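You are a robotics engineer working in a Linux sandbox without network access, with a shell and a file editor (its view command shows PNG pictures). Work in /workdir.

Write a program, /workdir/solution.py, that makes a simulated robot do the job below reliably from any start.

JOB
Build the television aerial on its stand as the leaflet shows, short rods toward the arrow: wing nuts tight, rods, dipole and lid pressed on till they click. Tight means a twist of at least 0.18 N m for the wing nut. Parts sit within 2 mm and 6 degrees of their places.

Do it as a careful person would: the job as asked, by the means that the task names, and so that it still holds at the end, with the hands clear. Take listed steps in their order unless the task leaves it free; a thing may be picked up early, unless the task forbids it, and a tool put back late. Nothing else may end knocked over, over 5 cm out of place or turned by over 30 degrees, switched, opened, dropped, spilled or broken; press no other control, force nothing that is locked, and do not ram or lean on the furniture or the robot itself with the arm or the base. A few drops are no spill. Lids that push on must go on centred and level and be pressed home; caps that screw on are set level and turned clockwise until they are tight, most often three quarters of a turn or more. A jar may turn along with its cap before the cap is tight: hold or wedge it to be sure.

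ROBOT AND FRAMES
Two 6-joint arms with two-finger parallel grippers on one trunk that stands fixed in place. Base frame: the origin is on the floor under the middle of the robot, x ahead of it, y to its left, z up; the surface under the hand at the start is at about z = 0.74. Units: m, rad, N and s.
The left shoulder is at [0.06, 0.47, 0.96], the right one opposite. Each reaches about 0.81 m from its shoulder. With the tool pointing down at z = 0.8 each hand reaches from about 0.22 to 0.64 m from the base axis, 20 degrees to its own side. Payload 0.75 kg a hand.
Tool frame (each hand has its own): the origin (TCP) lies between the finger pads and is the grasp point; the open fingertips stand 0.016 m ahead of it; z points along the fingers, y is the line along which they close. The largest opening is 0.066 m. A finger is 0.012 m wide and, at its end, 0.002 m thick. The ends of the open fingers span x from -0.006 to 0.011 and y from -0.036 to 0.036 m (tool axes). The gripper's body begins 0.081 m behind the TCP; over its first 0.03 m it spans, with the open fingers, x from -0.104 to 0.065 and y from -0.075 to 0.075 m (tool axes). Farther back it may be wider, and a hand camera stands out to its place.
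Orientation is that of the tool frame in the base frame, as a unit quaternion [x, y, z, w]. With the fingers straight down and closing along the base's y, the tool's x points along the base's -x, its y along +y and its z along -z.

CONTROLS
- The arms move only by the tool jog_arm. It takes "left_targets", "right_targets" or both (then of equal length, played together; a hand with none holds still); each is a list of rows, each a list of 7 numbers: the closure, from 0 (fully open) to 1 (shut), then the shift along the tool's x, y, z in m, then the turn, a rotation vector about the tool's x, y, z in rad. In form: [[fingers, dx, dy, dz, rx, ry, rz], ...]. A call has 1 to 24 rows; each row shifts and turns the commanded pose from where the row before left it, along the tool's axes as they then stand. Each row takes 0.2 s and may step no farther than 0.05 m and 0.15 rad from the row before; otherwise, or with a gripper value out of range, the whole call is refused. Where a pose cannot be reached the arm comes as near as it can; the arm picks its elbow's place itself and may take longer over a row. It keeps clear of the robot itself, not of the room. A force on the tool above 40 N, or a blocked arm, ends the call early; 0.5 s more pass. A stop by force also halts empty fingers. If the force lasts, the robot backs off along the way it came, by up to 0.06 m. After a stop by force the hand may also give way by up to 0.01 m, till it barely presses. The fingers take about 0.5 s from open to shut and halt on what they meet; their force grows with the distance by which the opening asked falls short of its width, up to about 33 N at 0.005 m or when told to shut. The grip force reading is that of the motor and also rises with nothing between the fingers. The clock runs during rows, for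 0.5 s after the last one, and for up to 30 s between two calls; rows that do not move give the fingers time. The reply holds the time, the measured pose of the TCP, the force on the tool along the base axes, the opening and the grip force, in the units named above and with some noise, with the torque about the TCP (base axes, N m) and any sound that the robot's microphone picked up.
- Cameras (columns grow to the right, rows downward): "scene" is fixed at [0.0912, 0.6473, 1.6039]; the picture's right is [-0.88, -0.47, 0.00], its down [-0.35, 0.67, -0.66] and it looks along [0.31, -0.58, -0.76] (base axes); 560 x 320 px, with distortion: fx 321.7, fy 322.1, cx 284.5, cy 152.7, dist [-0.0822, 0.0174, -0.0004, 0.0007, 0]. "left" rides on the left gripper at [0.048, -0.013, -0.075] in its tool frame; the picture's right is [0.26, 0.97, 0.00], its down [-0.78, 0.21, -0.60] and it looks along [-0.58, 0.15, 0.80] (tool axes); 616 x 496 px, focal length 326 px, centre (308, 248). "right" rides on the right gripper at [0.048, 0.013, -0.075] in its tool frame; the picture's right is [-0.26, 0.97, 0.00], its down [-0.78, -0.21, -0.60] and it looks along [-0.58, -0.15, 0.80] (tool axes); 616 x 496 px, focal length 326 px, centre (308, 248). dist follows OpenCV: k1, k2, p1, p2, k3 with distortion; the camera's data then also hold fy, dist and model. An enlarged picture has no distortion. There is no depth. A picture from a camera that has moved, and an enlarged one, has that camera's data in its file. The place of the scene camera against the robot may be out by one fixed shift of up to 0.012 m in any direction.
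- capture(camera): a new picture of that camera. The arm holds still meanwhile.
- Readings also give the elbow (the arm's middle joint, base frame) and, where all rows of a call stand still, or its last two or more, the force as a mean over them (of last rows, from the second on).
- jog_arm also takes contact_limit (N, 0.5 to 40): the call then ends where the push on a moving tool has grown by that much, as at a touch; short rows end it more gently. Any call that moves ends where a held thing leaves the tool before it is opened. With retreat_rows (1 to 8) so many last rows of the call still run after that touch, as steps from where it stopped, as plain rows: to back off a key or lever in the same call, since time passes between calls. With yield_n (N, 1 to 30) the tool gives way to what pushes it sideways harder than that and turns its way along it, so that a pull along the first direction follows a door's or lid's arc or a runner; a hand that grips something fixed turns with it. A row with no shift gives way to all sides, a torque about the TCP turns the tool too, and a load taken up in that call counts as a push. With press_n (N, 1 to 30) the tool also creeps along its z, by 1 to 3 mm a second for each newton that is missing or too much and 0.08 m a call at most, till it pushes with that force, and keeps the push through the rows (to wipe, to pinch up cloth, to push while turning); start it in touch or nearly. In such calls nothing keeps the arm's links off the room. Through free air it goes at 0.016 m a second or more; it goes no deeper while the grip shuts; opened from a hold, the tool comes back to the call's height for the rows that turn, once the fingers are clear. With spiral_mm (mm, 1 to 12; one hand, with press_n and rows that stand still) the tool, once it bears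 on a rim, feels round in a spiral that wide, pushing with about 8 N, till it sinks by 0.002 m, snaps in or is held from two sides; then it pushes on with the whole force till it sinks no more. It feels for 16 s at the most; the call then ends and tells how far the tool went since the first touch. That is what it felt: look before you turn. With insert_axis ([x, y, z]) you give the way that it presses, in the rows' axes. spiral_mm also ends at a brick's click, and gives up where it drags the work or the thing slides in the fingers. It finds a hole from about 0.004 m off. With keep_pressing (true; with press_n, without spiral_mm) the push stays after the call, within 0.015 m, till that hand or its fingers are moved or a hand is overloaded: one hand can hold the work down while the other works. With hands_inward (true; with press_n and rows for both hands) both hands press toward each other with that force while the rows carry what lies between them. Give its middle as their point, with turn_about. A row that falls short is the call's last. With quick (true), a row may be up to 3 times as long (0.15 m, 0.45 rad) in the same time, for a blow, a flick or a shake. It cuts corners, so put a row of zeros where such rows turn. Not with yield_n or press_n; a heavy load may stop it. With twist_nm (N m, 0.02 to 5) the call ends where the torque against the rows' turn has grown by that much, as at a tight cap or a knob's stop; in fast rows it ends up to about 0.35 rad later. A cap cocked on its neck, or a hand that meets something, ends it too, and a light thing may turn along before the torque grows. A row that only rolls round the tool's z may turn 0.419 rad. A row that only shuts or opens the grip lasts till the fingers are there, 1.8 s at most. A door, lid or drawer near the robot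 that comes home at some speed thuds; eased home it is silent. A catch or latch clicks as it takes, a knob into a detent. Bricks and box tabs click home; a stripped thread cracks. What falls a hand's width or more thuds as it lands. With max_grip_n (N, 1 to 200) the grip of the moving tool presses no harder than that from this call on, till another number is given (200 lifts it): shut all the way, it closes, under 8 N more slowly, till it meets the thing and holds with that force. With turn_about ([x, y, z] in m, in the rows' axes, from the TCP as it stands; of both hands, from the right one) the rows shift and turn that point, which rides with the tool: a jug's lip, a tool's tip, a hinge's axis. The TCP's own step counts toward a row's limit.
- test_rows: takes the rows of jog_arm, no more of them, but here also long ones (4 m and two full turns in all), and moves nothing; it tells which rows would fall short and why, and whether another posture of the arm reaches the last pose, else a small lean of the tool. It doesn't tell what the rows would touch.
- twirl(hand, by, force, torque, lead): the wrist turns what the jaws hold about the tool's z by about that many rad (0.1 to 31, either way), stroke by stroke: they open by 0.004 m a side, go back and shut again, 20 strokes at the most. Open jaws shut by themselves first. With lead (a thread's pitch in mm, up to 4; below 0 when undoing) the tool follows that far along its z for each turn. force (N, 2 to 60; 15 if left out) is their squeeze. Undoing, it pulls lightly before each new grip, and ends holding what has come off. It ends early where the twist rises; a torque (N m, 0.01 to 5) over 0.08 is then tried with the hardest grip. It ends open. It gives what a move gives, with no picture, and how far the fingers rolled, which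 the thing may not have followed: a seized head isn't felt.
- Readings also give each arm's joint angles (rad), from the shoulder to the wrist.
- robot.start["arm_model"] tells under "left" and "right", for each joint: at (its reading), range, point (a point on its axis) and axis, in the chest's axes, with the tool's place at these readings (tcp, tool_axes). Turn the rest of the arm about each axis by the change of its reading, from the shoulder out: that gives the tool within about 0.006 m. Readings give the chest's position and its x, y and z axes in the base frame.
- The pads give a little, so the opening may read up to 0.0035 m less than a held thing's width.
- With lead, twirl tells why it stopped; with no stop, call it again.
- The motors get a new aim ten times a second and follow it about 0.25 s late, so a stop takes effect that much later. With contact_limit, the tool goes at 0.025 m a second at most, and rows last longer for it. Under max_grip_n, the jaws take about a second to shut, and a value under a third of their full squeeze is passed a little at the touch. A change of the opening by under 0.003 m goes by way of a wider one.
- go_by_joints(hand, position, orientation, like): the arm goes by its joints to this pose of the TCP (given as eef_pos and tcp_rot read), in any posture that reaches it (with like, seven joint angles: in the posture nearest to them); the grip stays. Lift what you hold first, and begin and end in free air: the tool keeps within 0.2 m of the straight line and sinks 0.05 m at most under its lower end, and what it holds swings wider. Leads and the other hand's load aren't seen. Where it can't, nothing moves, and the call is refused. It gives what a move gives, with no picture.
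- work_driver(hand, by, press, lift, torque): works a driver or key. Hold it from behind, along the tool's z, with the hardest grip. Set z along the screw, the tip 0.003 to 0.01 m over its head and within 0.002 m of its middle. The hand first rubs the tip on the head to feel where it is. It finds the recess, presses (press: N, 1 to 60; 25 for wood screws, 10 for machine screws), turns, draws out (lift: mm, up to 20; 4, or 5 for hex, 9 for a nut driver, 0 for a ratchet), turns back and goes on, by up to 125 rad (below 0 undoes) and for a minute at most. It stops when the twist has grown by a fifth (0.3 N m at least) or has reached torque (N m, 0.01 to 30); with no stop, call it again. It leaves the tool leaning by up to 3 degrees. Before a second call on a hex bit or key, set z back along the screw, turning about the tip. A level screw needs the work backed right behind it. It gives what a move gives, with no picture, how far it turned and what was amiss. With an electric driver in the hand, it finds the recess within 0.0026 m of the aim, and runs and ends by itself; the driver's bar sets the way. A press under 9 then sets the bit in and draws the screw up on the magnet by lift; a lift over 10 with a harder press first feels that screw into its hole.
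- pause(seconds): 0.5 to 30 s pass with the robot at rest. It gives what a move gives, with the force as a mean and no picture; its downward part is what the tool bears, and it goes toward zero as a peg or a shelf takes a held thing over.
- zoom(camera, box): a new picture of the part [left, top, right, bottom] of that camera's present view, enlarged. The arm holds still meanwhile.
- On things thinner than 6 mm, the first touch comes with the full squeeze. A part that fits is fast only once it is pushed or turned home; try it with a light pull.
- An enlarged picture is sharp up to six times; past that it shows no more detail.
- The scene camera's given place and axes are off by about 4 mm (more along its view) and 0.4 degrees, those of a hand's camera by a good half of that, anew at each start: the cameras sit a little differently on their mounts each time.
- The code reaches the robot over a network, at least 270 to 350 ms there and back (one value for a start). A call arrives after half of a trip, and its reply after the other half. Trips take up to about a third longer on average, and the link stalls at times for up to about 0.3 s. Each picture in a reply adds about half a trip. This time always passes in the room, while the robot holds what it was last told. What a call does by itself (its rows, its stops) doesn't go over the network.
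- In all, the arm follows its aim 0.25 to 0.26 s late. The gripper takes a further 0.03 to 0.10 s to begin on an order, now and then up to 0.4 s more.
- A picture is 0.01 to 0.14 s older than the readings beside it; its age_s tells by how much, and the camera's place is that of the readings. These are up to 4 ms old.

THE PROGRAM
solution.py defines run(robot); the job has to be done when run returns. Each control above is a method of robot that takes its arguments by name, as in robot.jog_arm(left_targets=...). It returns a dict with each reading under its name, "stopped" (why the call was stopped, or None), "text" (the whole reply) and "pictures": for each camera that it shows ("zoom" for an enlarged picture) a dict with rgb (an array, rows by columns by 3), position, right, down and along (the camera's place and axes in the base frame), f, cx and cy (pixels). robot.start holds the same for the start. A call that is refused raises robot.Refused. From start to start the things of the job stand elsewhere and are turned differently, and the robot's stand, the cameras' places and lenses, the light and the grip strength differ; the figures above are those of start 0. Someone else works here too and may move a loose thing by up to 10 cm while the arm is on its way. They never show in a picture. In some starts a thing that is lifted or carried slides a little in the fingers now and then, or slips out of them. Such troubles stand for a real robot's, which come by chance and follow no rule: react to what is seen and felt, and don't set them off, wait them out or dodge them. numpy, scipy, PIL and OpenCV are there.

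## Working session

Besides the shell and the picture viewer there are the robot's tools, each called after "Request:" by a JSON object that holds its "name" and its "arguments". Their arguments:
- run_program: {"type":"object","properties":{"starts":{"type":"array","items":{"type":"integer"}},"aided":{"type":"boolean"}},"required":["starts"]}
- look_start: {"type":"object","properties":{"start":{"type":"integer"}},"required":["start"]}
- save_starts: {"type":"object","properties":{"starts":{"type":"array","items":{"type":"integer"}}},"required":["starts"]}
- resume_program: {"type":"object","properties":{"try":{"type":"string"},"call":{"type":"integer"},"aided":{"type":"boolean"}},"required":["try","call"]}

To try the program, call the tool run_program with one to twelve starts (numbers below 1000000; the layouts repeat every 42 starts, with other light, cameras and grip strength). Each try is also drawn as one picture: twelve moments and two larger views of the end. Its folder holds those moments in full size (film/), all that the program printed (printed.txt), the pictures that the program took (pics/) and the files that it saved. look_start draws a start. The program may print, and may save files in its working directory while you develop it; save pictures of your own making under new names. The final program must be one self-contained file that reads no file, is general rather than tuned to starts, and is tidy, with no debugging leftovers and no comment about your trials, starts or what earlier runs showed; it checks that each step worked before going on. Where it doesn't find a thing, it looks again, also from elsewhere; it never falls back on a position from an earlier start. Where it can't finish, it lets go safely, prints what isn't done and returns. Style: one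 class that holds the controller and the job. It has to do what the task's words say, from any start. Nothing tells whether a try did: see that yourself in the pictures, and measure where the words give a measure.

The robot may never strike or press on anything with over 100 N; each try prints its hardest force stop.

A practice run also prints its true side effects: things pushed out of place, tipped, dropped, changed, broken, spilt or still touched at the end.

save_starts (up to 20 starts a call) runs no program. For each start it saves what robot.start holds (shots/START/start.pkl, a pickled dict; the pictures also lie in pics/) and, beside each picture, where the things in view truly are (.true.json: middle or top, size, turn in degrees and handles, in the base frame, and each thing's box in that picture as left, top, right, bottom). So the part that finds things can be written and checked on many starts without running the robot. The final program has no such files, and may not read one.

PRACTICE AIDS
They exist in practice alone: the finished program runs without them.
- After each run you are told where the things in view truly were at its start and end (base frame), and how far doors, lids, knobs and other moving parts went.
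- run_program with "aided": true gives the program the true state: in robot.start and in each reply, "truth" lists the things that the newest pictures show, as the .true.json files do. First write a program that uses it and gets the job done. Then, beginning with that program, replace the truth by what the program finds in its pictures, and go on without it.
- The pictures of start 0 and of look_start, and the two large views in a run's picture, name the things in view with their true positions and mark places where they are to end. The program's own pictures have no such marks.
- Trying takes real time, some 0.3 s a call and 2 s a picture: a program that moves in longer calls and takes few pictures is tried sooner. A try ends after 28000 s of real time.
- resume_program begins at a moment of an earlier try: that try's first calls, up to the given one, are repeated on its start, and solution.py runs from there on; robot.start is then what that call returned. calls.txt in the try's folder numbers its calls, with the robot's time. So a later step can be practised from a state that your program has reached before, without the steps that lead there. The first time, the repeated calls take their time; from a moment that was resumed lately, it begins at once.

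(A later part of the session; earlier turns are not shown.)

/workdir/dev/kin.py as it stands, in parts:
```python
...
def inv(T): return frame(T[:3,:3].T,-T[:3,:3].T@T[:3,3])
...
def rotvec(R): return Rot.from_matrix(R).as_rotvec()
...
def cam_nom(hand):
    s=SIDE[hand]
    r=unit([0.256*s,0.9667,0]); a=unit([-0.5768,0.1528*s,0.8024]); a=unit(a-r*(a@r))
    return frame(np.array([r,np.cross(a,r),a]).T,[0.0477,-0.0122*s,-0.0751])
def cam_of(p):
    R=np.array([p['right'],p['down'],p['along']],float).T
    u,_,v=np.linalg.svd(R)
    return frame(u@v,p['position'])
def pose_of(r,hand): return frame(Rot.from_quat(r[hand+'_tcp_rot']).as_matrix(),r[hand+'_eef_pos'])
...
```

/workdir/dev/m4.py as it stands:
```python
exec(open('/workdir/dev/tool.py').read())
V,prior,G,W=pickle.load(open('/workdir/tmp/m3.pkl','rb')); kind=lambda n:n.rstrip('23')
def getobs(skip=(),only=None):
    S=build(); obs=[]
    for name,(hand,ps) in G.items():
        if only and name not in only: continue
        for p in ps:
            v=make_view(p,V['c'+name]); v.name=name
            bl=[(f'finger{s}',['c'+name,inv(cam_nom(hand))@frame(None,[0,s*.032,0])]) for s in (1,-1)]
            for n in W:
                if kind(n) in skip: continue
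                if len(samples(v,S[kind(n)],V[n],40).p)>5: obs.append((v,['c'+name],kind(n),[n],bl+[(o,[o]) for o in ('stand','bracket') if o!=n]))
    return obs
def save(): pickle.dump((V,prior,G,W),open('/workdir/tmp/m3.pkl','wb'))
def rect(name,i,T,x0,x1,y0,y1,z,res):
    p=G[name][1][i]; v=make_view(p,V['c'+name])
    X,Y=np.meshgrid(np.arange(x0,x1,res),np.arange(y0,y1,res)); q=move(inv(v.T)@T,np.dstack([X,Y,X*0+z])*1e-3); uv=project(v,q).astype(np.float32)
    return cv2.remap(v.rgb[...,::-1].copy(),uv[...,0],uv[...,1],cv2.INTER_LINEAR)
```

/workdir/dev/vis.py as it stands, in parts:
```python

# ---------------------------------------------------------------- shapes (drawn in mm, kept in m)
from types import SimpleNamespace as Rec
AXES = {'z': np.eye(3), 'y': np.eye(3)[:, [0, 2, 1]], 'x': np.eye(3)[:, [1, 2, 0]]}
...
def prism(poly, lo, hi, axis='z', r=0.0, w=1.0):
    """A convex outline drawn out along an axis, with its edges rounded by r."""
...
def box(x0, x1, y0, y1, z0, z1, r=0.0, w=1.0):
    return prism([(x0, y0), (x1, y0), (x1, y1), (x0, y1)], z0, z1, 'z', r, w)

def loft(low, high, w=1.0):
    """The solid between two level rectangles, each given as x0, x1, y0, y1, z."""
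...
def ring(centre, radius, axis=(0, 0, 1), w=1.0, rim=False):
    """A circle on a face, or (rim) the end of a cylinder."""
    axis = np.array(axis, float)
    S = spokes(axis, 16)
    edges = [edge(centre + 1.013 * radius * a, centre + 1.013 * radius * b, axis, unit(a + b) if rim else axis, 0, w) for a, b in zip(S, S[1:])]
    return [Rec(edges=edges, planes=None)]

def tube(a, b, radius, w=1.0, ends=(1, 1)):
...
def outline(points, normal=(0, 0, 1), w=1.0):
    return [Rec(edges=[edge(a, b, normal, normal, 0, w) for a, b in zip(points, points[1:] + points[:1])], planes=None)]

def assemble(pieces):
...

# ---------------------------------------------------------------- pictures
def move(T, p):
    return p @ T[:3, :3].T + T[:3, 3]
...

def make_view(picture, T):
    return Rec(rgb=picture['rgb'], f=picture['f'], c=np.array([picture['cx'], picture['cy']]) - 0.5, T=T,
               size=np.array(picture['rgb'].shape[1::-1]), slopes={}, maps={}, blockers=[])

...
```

```bash
cd /workdir/dev; cat k2.py; python k2.py | tail -30; python - <<'EOF'
import pickle,json,glob,numpy as np
exec(open('kin.py').read())
for n in range(4):
    s=pickle.load(open(f'/workdir/shots/{n}/start.pkl','rb'))
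    for h in ('left','right'):
        p=s['pictures'][h]; C=inv(pose_of(s,h))@cam_of(p); D=inv(cam_nom(h))@C
        print(n,h,(D[:3,3]*1e3).round(2),(rotvec(D[:3,:3])*1e3).round(1),p['f'],p['cx'],p['cy'])
print({k:v for k,v in p.items() if k!='rgb'})
for n in range(20):
    t=json.load(open(f'/workdir/shots/{n}/pics/000_scene.true.json'))['things']
    print(n,[(x['name'][:12],x['tilt'],x['centre']) for x in t if x['tilt']>2])
EOF
```

```text
exec(open('/workdir/dev/m4.py').read())
from scipy.optimize import least_squares
r0=pickle.load(open('/workdir/shots/1/start.pkl','rb'))
for hand in ('left','right'):
    M=mount(r0['pictures'][hand],hand); Q=[];Ts=[]
    for n,(h,ps) in G.items():
        if h!=hand or n in ('refl4','refl1'): continue
        Q.append(ik(hand,cam_of(ps[0])@inv(cam_nom(hand))));Ts.append(V['c'+n]@inv(M))
    Gq=[grav(hand,q) for q in Q]
    def model(x,q,g):
        T=fk(hand,q+x[:6]+x[6:12]*g); B=frame(None,[.06,.47*SIDE[hand],.96])
        return nudge(B,x[12:18])@inv(B)@nudge(T,x[18:24])
    for nm,sel in (('off',range(6)),('off+grav',range(12)),('off+base',[*range(6),*range(12,18)]),('off+tool',[*range(6),*range(18,24)]),('tool',range(18,24)),('tool+grav',[*range(6,12),*range(18,24)]),('off+tool+grav',[*range(12),*range(18,24)]),('all',range(24))):
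        sel=list(sel)
        def full(y): x=np.zeros(24); x[sel]=y; return x
        def res(y): return np.r_[np.concatenate([offset(model(full(y),q,g),T)*[1e3,1e3,1e3,200,200,200] for q,g,T in zip(Q,Gq,Ts)]),y*20]
        s=least_squares(res,np.zeros(len(sel)),loss='soft_l1'); print(hand,nm,s.fun[:-len(sel)].reshape(-1,6).std(0).round(2),(s.x*1e3).round(1))
left off [2.92 2.4  1.48 0.77 0.7  0.49] [ 11.7 -22.3  20.9  -7.2 -29.4  36.1]
left off+grav [2.59 2.28 1.24 0.92 1.01 0.33] [ 12.1 -30.9  25.8  -7.5 -24.9  36.5  -0.    1.4  -2.1  16.   25.6   0. ]
left off+base [1.55 1.13 1.03 0.74 0.58 0.34] [  1.6   0.3  -9.1 -10.  -27.1  29.1  -8.8   1.    4.1   0.3   7.1  -1.6]
left off+tool [1.05 0.96 1.44 0.77 0.67 0.61] [  6.1  -8.3   6.9  -9.3 -26.   16.1   3.9  -3.1  -3.6  -0.    0.7 -16.1]
left tool [2.59 2.33 2.18 3.85 4.11 0.74] [  3.2  -4.6  -5.1  -0.7  -8.9 -22.4]
left tool+grav [1.23 1.29 2.35 2.26 1.99 0.87] [  0.   -0.4  -0.2  32.7  89.6   0.    2.2  -4.8  -3.7   1.3 -13.5 -22.2]
left off+tool+grav [1.02 0.79 1.26 0.77 0.74 0.39] [  6.3 -10.9  -1.9  -8.3 -25.5  15.9   0.    0.3   3.8  11.3  10.9  -0.    3.3  -3.   -3.8  -0.5  -1.9 -15.9]
left all [0.61 0.51 0.41 0.63 0.46 0.16] [  2.8  -5.5  -5.2 -10.5 -24.5  15.3   0.   -0.2   1.1   4.9   2.2   0.   -3.8   1.2   0.1  -2.    9.   -2.8   1.8  -2.   -3.9  -4.5  -1.4 -15.3]
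right off [0.52 0.57 0.84 0.57 0.47 0.29] [ -0.9   1.2  -3.1  -0.4   6.9 -23.8]
right off+grav [0.53 0.57 0.82 0.59 0.46 0.26] [ -0.9   2.3  -3.3  -0.4   7.4 -23.9  -0.   -0.1  -0.1   1.9   1.7   0. ]
right off+base [0.45 0.56 0.42 0.56 0.48 0.37] [  0.7  -3.8   0.5  -2.8   6.6 -21.7   1.5  -0.5  -0.7   3.    4.3   0.7]
right off+tool [0.55 0.47 0.72 0.53 0.5  0.23] [  0.3  -0.9  -1.2  -2.2   6.  -10.9  -0.5  -0.5   0.7  -4.2   2.8 -10.9]
right tool [0.86 0.79 0.8  0.62 1.   0.4 ] [ -0.6  -0.7   0.1  -2.6   3.5 -23.2]
right tool+grav [0.59 0.6  0.82 0.55 0.82 0.59] [  0.   -0.4   1.4  -5.6  -4.2  -0.   -1.1  -0.4   0.4  -3.1   3.  -23.1]
right off+tool+grav [0.51 0.47 0.72 0.53 0.49 0.21] [  0.3   0.3  -2.   -1.8   6.6 -11.1   0.   -0.2   0.4   2.6   4.6  -0.   -0.8  -0.4   0.7  -4.2   1.8 -11.1]
right all [0.43 0.47 0.38 0.45 0.45 0.27] [  0.6  -1.9   0.3  -3.1   6.3 -10.8  -0.    0.4  -0.6   0.2   2.7  -0.    0.   -0.6  -1.6   5.5  -0.8   0.6  -0.8  -0.5   0.3  -0.8   4.4 -10.8]
0 left [ 0.46  0.57 -0.01] [ 0.4 -0.6  1.3] 326.1 308.0 248.0
0 right [-0.41 -0.31 -0.19] [-0.1 -0.2  1.2] 326.1 308.0 248.0
1 left [-1.24 -0.86 -1.08] [-0.6  1.3  0.6] 326.1 308.0 248.0
1 right [1.38 0.12 0.8 ] [ 1.6 -0.7  1.2] 326.1 308.0 248.0
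2 left [0.1  1.24 0.4 ] [-0.1  0.1 -0.5] 326.1 308.0 248.0
2 right [-0.41 -0.94 -0.03] [-1.  -0.1  0.2] 326.1 308.0 248.0
3 left [-1.17  0.62  0.38] [-0.2  0.1 -0.8] 326.1 308.0 248.0
3 right [ 0.56 -0.64 -0.47] [ 2.2 -0.1 -0.5] 326.1 308.0 248.0
{'position': array([ 0.3623, -0.2075,  1.0661]), 'right': array([ 0.2537,  0.9672, -0.0087]), 'down': array([ 0.7834, -0.2002,  0.5883]), 'along': array([ 0.5673, -0.156 , -0.8085]), 'f': 326.1, 'cx': 308.0, 'cy': 248.0, 'age_s': 0.083}
0 [('wing nut', 90, [0.391, 0.447, 0.747])]
1 [('reflector ro', 90, [0.44, 0.486, 0.747])]
2 []
3 []
4 []
5 []
6 []
7 [('wing nut', 90, [0.542, 0.537, 0.747])]
8 []
9 []
10 [('wing nut', 42, [0.286, 0.152, 0.752]), ('wing nut', 90, [0.276, 0.06, 0.747])]
11 [('long directo', 11, [0.505, -0.334, 0.756])]
12 []
13 [('wing nut', 14, [0.481, 0.584, 0.751])]
14 []
15 []
16 [('long directo', 11, [0.665, -0.474, 0.756]), ('medium direc', 12, [0.661, -0.327, 0.756])]
17 []
18 []
19 [('boom clamp', 20, [0.295, 0.205, 0.749])]
```

```bash
mkdir -p /workdir/src && cd /workdir/src && cat > a_base.py <<'EOF'
"""Builds the television aerial on its stand, in the order of the leaflet.

The parts are found in the hand cameras' pictures by fitting their edges. One Kalman filter keeps the poses of all
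parts together with the errors of both arms, so that each picture also tells where the hand truly is.
"""
import math
from types import SimpleNamespace as Rec

import cv2
import numpy as np
from scipy.spatial.transform import Rotation

# ---------------------------------------------------------------- frames
MM, DEG = 1e-3, np.pi / 180
UP = np.array([0.0, 0.0, 1.0])
DOWN = np.diag([-1.0, 1.0, -1.0])


def rx(a):
    c, s = math.cos(a), math.sin(a)
    return np.array([[1, 0, 0], [0, c, -s], [0, s, c]])


def ry(a):
    c, s = math.cos(a), math.sin(a)
    return np.array([[c, 0, s], [0, 1, 0], [-s, 0, c]])


def rz(a):
    c, s = math.cos(a), math.sin(a)
    return np.array([[c, -s, 0], [s, c, 0], [0, 0, 1]])


def turn(vector):
    return cv2.Rodrigues(np.array(vector, float))[0]


def rotvec(R):
    v = np.array([R[2, 1] - R[1, 2], R[0, 2] - R[2, 0], R[1, 0] - R[0, 1]]) / 2
    s, c = math.sqrt(v @ v), (R[0, 0] + R[1, 1] + R[2, 2] - 1) / 2
    if c < -0.9:
        return Rotation.from_matrix(R).as_rotvec()
    return v * (math.atan2(s, c) / s) if s > 1e-12 else v


def frame(R=None, p=(0, 0, 0)):
    T = np.eye(4)
    if R is not None:
        T[:3, :3] = R
    T[:3, 3] = p
    return T


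def shift(x=0.0, y=0.0, z=0.0):
    return frame(None, (x, y, z))


def inv(T):
    return frame(T[:3, :3].T, -T[:3, :3].T @ T[:3, 3])


def norm(v):
    return float(np.linalg.norm(v))


def unit(v):
    return np.asarray(v, float) / norm(v)


def move(T, points):
    return points @ T[:3, :3].T + T[:3, 3]


def nudge(T, x):
    """T after a shift x[:3] and a turn x[3:] in its own axes."""
    return T @ frame(turn(x[3:]), x[:3])


def offset(T, U):
    """The nudge that takes T to U."""
    D = inv(T) @ U
    return np.concatenate([D[:3, 3], rotvec(D[:3, :3])])


def adjoint(T):
    """Carries a nudge of a frame over to the frame that lies at T in it."""
    R, (x, y, z) = T[:3, :3].T, T[:3, 3]
    A = np.zeros((6, 6))
    A[:3, :3] = A[3:, 3:] = R
    A[:3, 3:] = R @ np.array([[0, z, -y], [-z, 0, x], [y, -x, 0]])
    return A


def spread(*values):
    """Six standard deviations from mm and degrees."""
    return np.array(values, float) * [MM, MM, MM, DEG, DEG, DEG]


def heading(T):
    return math.atan2(T[1, 0] - T[0, 1], T[0, 0] + T[1, 1])


def tilt(T):
    return math.acos(min(1.0, max(-1.0, T[2, 2])))


def wrap(angle, period=2 * np.pi):
    return (angle + period / 2) % period - period / 2


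def tool_axes(yaw, pitch=0.0, roll=0.0):
    """Fingers down and closing along y, then leaned about that line (pitch), across it (roll) and turned."""
    return rz(yaw) @ ry(-pitch) @ rx(roll) @ DOWN


# ---------------------------------------------------------------- the arms
HANDS = ('left', 'right')
OTHER = {'left': 'right', 'right': 'left'}
SIDE = {'left': 1.0, 'right': -1.0}
SHOULDER = {hand: np.array([0.06, 0.47 * side, 0.96]) for hand, side in SIDE.items()}
LOWEST = np.array([-3.0, -1.75, 0.40, -3.0, 0.25, -2.98])
HIGHEST = np.array([3.0, 1.19, 3.0, 3.0, 2.14, 2.98])
LINKS = ((0, 0, 0), (0, 0, 0), (0.0595, 0, 0.3), (0, 0, 0.2), (0, 0, 0.1), (0, 0, 0.1998))
MASSES = (0.0, 0.8, 0.35, 0.4, 0.1, 0.6)
MASS_PLACES = np.array([(0, 0, 0), (0.02, 0, 0.2), (0, 0, 0.1), (0, 0, 0.05), (0, 0, 0.05), (0, 0, -0.075)])
OPENING = 0.066


def links(hand, q):
    """The frame of each link in the base frame, the tool's last, and the joints' axes."""
    T, frames, axes = frame(None, SHOULDER[hand]), [], []
    for i, link in enumerate(LINKS):
        rolls = i in (0, 3, 5)
        T = T @ frame(rz(-SIDE[hand] * q[i]) if rolls else ry(q[i]), link)
        frames.append(T)
        axes.append(-SIDE[hand] * T[:3, 2] if rolls else T[:3, 1])
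    return np.array(frames), np.array(axes)


def forward(hand, q):
    return links(hand, q)[0][-1]


def jacobian(hand, q):
    """The tool's nudge for a turn of each joint."""
    frames, axes = links(hand, q)
    R = frames[-1, :3, :3]
    return np.hstack([np.cross(axes, frames[-1, :3, 3] - frames[:, :3, 3]) @ R, axes @ R]).T


def gravity_load(hand, q):
    frames, axes = links(hand, q)
    places = np.einsum('kij,kj->ki', frames[:, :3, :3], MASS_PLACES) + frames[:, :3, 3]
    moments = [(np.array(MASSES[i:]) @ (places[i:] - frames[i, :3, 3])) for i in range(6)]
    return (np.cross(moments, -9.8 * UP) * axes).sum(1)


def inverse(hand, T, margin=0.0):
    """Joint angles with the elbow up for a tool pose, or None."""
    x, y, z = T[:3, 3] - 0.1998 * T[:3, 2] - SHOULDER[hand]
    upper, bend = math.hypot(0.0595, 0.3), math.atan2(0.0595, 0.3)
    cosine = (x * x + y * y + z * z - upper ** 2 - 0.09) / (0.6 * upper)
    if abs(cosine) > 1:
        return None
    waist, elbow = math.atan2(y, x), math.acos(cosine)
    shoulder = math.atan2(math.hypot(x, y), z) - math.atan2(0.3 * math.sin(elbow), upper + 0.3 * cosine) - bend
    M, s = (rz(waist) @ ry(shoulder + elbow + bend)).T @ T[:3, :3], -SIDE[hand]
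    q = np.array([s * waist, shoulder, elbow + bend, s * math.atan2(M[1, 2], M[0, 2]), tilt(M), s * math.atan2(M[2, 1], -M[2, 0])])
    return q if (q >= LOWEST + margin).all() and (q <= HIGHEST - margin).all() else None


def read_pose(reply, hand):
    return frame(Rotation.from_quat(reply[hand + '_tcp_rot']).as_matrix(), reply[hand + '_eef_pos'])


def joints_at(hand, q, T):
    """The joint angles near q that give the tool pose T."""
    for _ in range(2):
        q = q + np.linalg.lstsq(jacobian(hand, q), offset(forward(hand, q), T), rcond=1e-3)[0]
    return q


def read_joints(reply, hand):
    """Joint angles from the coarse joint readings, made finer by the tool's pose."""
    q = np.delete(np.array(reply[hand + '_joint angles'], float), 2)
    weight = 1 / np.array([1e-4, 1e-4, 1e-4, 8e-4, 8e-4, 8e-4])
    J = jacobian(hand, q) * weight[:, None]
    return q + np.linalg.solve(J.T @ J + np.eye(6) / 8e-4 ** 2, J.T @ (weight * offset(forward(hand, q), read_pose(reply, hand))))


def camera_pose(picture):
    u, _, v = np.linalg.svd(np.array([picture['right'], picture['down'], picture['along']], float).T)
    return frame(u @ v, picture['position'])


EOF
python - <<'EOF'
exec(open('/workdir/src/a_base.py').read())
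import pickle
l=pickle.load(open('/workdir/runs/010_start1/log.pkl','rb'))
for tag,q,r in l[::8]:
    qq=np.delete(np.array(r['left_joint angles']),2); print((offset(forward('left',qq),read_pose(r,'left'))*1e3).round(1), ((read_joints(r,'left')-qq)*1e3).round(1), np.abs(inverse('left',forward('left',qq))-qq).max().round(6))
print(gravity_load('left',qq))
s=pickle.load(open('/workdir/shots/1/start.pkl','rb')); print(s['arm_model']['left']); print(s.keys())
EOF
```

```text
[ 0.2 -0.3  0.1 -0.1  0.5 -1.1] [0.5 0.2 0.1 0.4 0.1 0.7] 0.0
[-0.4  0.1 -0.7  0.7 -2.2 -0.8] [-0.4 -1.  -0.7 -0.1 -0.3  0.2] 0.0
[-0.1  0.3 -0.3  0.3 -0.3 -1.4] [-0.6 -0.7 -0.   0.1  0.3  0.4] 0.0
[ 0.3  0.8  0.1 -1.5  0.1 -1.9] [-1.  -0.4  1.1 -0.6  0.6  0.6] 0.0
[-0.4  0.1 -0.5  0.5 -2.2 -1. ] [-0.4 -0.7 -0.7 -0.2 -0.5  0.3] 0.0
[-0.2  0.3  0.  -1.  -1.1 -3. ] [-0.7  0.  -0.  -0.3 -0.3  1.2] 0.0
[ 0.   0.1  0.1  0.7  1.5 -2.7] [-0.4  0.2 -0.   0.9  0.3  1. ] 0.0
[-0.1  0.3  0.2 -0.7 -0.  -2.7] [-0.6  0.3  0.2 -0.  -0.1  1.1] 0.0
[0.00000000e+00 7.10188160e+00 3.28028844e+00 2.85584438e-02
 3.07968070e-02 4.74338450e-19]
{'at': [0.89692, 0.25011, 0.0, 1.41372, -0.00052, 1.49138, 0.89466], 'range': [[-3.05433, 3.05433], [-1.81514, 1.22173], [0.0, 0.0], [0.03491, 3.10669], [-3.05433, 3.05433], [-1.8326, 2.19911], [-3.05433, 3.05433]], 'point': [[0.06, 0.47, -0.048], [0.06, 0.47, 0.0], [0.06, 0.47, 0.0], [0.1423, 0.3669, 0.2759], [0.2666, 0.2113, 0.2573], [0.3288, 0.1335, 0.2481], [0.3279, 0.1347, 0.1433]], 'axis': [[0.0, 0.0, -1.0], [0.7814, 0.6241, 0.0], [0.0, 0.0, 0.0], [0.7814, 0.6241, 0.0], [-0.6214, 0.778, 0.0929], [0.7814, 0.624, 0.0005], [0.0082, -0.011, 0.9999]], 'slides': [False, False, False, False, False, False, False], 'tcp': [0.3272, 0.1357, 0.0483], 'tool_axes': [[-1.0, 0.0014, 0.0074], [0.0015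, 0.9999, 0.0109], [-0.0074, 0.011, -0.9999]]}
dict_keys(['stopped', 'text', 'time_s', 'left_eef_pos', 'left_tcp_rot', 'left_force', 'left_ft_torque', 'left_gripper_width', 'left_gripper_force', 'left_joint angles', 'left_elbow', 'right_eef_pos', 'right_tcp_rot', 'right_force', 'right_ft_torque', 'right_gripper_width', 'right_gripper_force', 'right_joint angles', 'right_elbow', 'chest position', 'chest axes', 'pictures', 'arm_model'])
```

```bash
cd /workdir/src && python - <<'EOF'
v=open('/workdir/dev/vis.py').read()
import re
prim=v[v.index("AXES ="):v.index("# ---------------------------------------------------------------- pictures")]
pics=v[v.index("def make_view"):]
def two(s): return re.sub(r'\n\ndef ', '\n\n\ndef ', s)
open('b_prim.py','w').write("# ---------------------------------------------------------------- shapes (drawn in mm, kept in m)\n"+two(prim)+"\n")
open('d_vision.py','w').write("# ---------------------------------------------------------------- pictures\n"+two(pics)+"\n\n")
EOF
cat > c_parts.py <<'EOF'
def legs(length, height):
    """The two legs of a clip, which straddle the boom."""
    return [p for s in (-1, 1) for p in prism([(s * 11.1, 0), (s * 9.7, 0), (s * 7.9, 1.6), (s * 7.9, height), (s * 11.1, height)],
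                                              -length, length, 'x', w=0.6)]


def stud(x, foot, top):
    return tube((x, 0, foot), (x, 0, top - 1), 2.8, ends=(0.5, 0)) + ring((x, 0, top), 2.0, rim=True)


def rod_shape(half):
    return (box(-7, 7, -11.1, 11.1, 9.1, 23, 1.3, w=2) + legs(7, 9.1)
            + tube((0, 11.1, 16), (0, half, 16), 4.85) + tube((0, -11.1, 16), (0, -half, 16), 4.85))


def stand_shape():
    arrow = [(89.6, -9.2), (124.6, -9.2), (124.6, -22.4), (155, 0), (124.6, 22.4), (124.6, 9.2), (89.6, 9.2)]
    return (box(-170, 170, -42.5, 42.5, 0, 8.5, 2) + tube((-10.1, 0, 8.5), (-10.1, 0, 79.8), 12.4, ends=(0.5, 0))
            + box(-50.2, 30, -13.3, 13.3, 79.8, 85.8, 1.8) + stud(-35.1, 85.8, 112) + stud(14.9, 85.8, 112)
            + outline([(x, y, 8.6) for x, y in arrow]))


def boom_shape():
    holes = [ring((x, 0, 15), 3.35 if abs(x) == 25 else 2.37, w=3) for x in (-125, -68, -25, 25, 70, 125, 180, 235, 290)]
    return box(-279.5, 305.5, -7.5, 7.5, 0, 15) + stud(-265, 15, 28) + sum(holes, [])


def clamp_shape():
    return (box(-38, 38, -11, 11, 9, 12) + box(-38, 38, -11, -7.9, 0, 9) + box(-38, 38, 7.9, 11, 0, 9)
            + ring((25, 0, 12), 3.5) + ring((-25, 0, 12), 3.5))


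def nut_shape():
    wing = [(5.3, 0), (12.25, 4.5), (16, 12.2), (14.5, 19), (9.35, 19), (5.3, 9.5)]
    return (tube((0, 0, 0), (0, 0, 9), 7.26) + ring((0, 0, 9), 3.3) + ring((0, 0, 0), 3.3, (0, 0, -1))
            + [p for s in (-1, 1) for p in prism([(s * x, z) for x, z in wing], -1.5, 1.5, 'y')])


def bracket_shape():
    pieces = box(-24.6, 25.4, -7.4, 7.4, 9.5, 13) + ring((-44.5, 0, 13), 3.5, w=2)
    for x0, x1 in ((-55.5, -24.6), (25.4, 43.3)):
        pieces += box(x0, x1, -11, 11, 9.5, 13) + box(x0, x1, -11, -8.1, 0, 9.5) + box(x0, x1, 8.1, 11, 0, 9.5)
    for x, top in STEPS:
        pieces += box(x - 12, x + 12, -7.4, 7.4, top - 12, top) + ring((x, 0, top), 2.4, w=2)
        if top > 25:
            pieces += box(x - 12, x - 7, -7, 7, 13, top - 12)
    return pieces


def dipole_shape():
    pieces = (box(-22.3, 22.3, -27, 27, 14.8, 22, 2.7) + box(-18.5, 18.5, -23.5, 23.5, 22, 28) + legs(20, 14.8)
              + outline([(14.5, 19.5, 28), (-14.5, 19.5, 28), (-14.5, -19.5, 28), (14.5, -19.5, 28)]))
    for s in (-1, 1):
        bow = [(16.45 * np.cos(a), s * (108 + 16.45 * np.sin(a)), 17.25) for a in np.linspace(0, np.pi, 5)]
        path = [(16.45, s * 27, 17.25)] + bow + [(-16.45, s * 27, 17.25)]
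        for a, b in zip(path, path[1:]):
            pieces += tube(a, b, 2.85, ends=(0, 0))
    return pieces


def balun_shape():
    return box(-14, 14, -19, 19, 0, 1.3) + box(-8, 8, -10.6, 10.6, -2, 20, 3.4) + ring((0, 14.2, 1.5), 3) + ring((0, -14.2, 1.5), 3)


def finger_shape(s):
    """A finger in the tool's frame when the gripper is shut."""
    tip, root = (-1.5, 8.6, s * 0.2, s * 1.7, 15.7), (-17.5, 17.5, s * 4.5, s * 22.2, -30)
    knuckle, slide_block = (-27, 29, s * 3, s * 25, -42), (-33, 29, s * 4, s * 25, -62)
    return loft(tip, root) + loft(root, knuckle, w=0) + loft(knuckle, slide_block, w=0)


STEPS = ((-4.5, 25), (19.5, 59), (43.4, 93))
ROD_LENGTHS = {'reflector': 139, 'red': 84, 'yellow': 74, 'green': 64}
SHAPES = {kind: assemble(pieces) for kind, pieces in {
    'stand': stand_shape(), 'boom': boom_shape(), 'clamp': clamp_shape(), 'nut': nut_shape(), 'bracket': bracket_shape(),
    'dipole': dipole_shape(), 'balun': balun_shape(), 'lid': box(-22, 22, -27, 27, 0, 24, 1),
    **{kind: rod_shape(half) for kind, half in ROD_LENGTHS.items()}}.items()}
FINGERS = {s: assemble(finger_shape(s)) for s in (-1, 1)}
TABLE, MAT = 0.740, 0.747


EOF
cat > /workdir/dev/look1.py <<'EOF'
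import cv2,numpy as np,glob
fs=sorted(glob.glob('/workdir/runs/008_start1/ov*_f.png'))+sorted(glob.glob('/workdir/runs/006_start1/*.png'))
print(fs)
EOF
python /workdir/dev/look1.py; ls /workdir/runs/00[3-7]_start1/*.png | head -70
```

```text
['/workdir/runs/008_start1/ov1_f.png', '/workdir/runs/008_start1/ov2_f.png', '/workdir/runs/006_start1/film.png']
/workdir/runs/003_start1/film.png
/workdir/runs/004_start1/film.png
/workdir/runs/005_start1/film.png
/workdir/runs/006_start1/film.png
/workdir/runs/007_start1/bal1.png
/workdir/runs/007_start1/bal1_f.png
/workdir/runs/007_start1/boom1.png
/workdir/runs/007_start1/boom1_f.png
/workdir/runs/007_start1/brk1.png
/workdir/runs/007_start1/brk1_f.png
/workdir/runs/007_start1/brk2.png
/workdir/runs/007_start1/brk2_f.png
/workdir/runs/007_start1/brk3.png
/workdir/runs/007_start1/brk3_f.png
/workdir/runs/007_start1/clamp1.png
/workdir/runs/007_start1/clamp1_f.png
/workdir/runs/007_start1/clamp2.png
/workdir/runs/007_start1/clamp2_f.png
/workdir/runs/007_start1/dip1.png
/workdir/runs/007_start1/dip1_f.png
/workdir/runs/007_start1/dip2.png
/workdir/runs/007_start1/dip2_f.png
/workdir/runs/007_start1/dip3.png
/workdir/runs/007_start1/dip3_f.png
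/workdir/runs/007_start1/dir1.png
/workdir/runs/007_start1/dir1_f.png
/workdir/runs/007_start1/dir2.png
/workdir/runs/007_start1/dir2_f.png
/workdir/runs/007_start1/film.png
/workdir/runs/007_start1/lid1.png
/workdir/runs/007_start1/lid1_f.png
/workdir/runs/007_start1/nut1.png
/workdir/runs/007_start1/nut1_f.png
/workdir/runs/007_start1/nut2.png
/workdir/runs/007_start1/nut2_f.png
/workdir/runs/007_start1/refl1.png
/workdir/runs/007_start1/refl1_f.png
/workdir/runs/007_start1/refl2.png
/workdir/runs/007_start1/refl2_f.png
/workdir/runs/007_start1/refl3.png
/workdir/runs/007_start1/refl3_f.png
/workdir/runs/007_start1/refl4.png
/workdir/runs/007_start1/refl4_f.png
/workdir/runs/007_start1/stand1.png
/workdir/runs/007_start1/stand1_f.png
/workdir/runs/007_start1/stand2.png
/workdir/runs/007_start1/stand2_f.png
/workdir/runs/007_start1/stand3.png
/workdir/runs/007_start1/stand3_f.png
```

```bash
cd /workdir; rm -f tmp/a.png; python - <<'EOF'
import cv2,numpy as np
ims=[cv2.imread(f) for f in ['runs/008_start1/ov1_f.png','runs/008_start1/ov2_f.png','runs/007_start1/nut1.png','runs/007_start1/dip1.png']]
cv2.imwrite('tmp/a.png',np.vstack([np.hstack(ims[:2]),np.hstack(ims[2:])]))
EOF
```

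```text
(no output)
```

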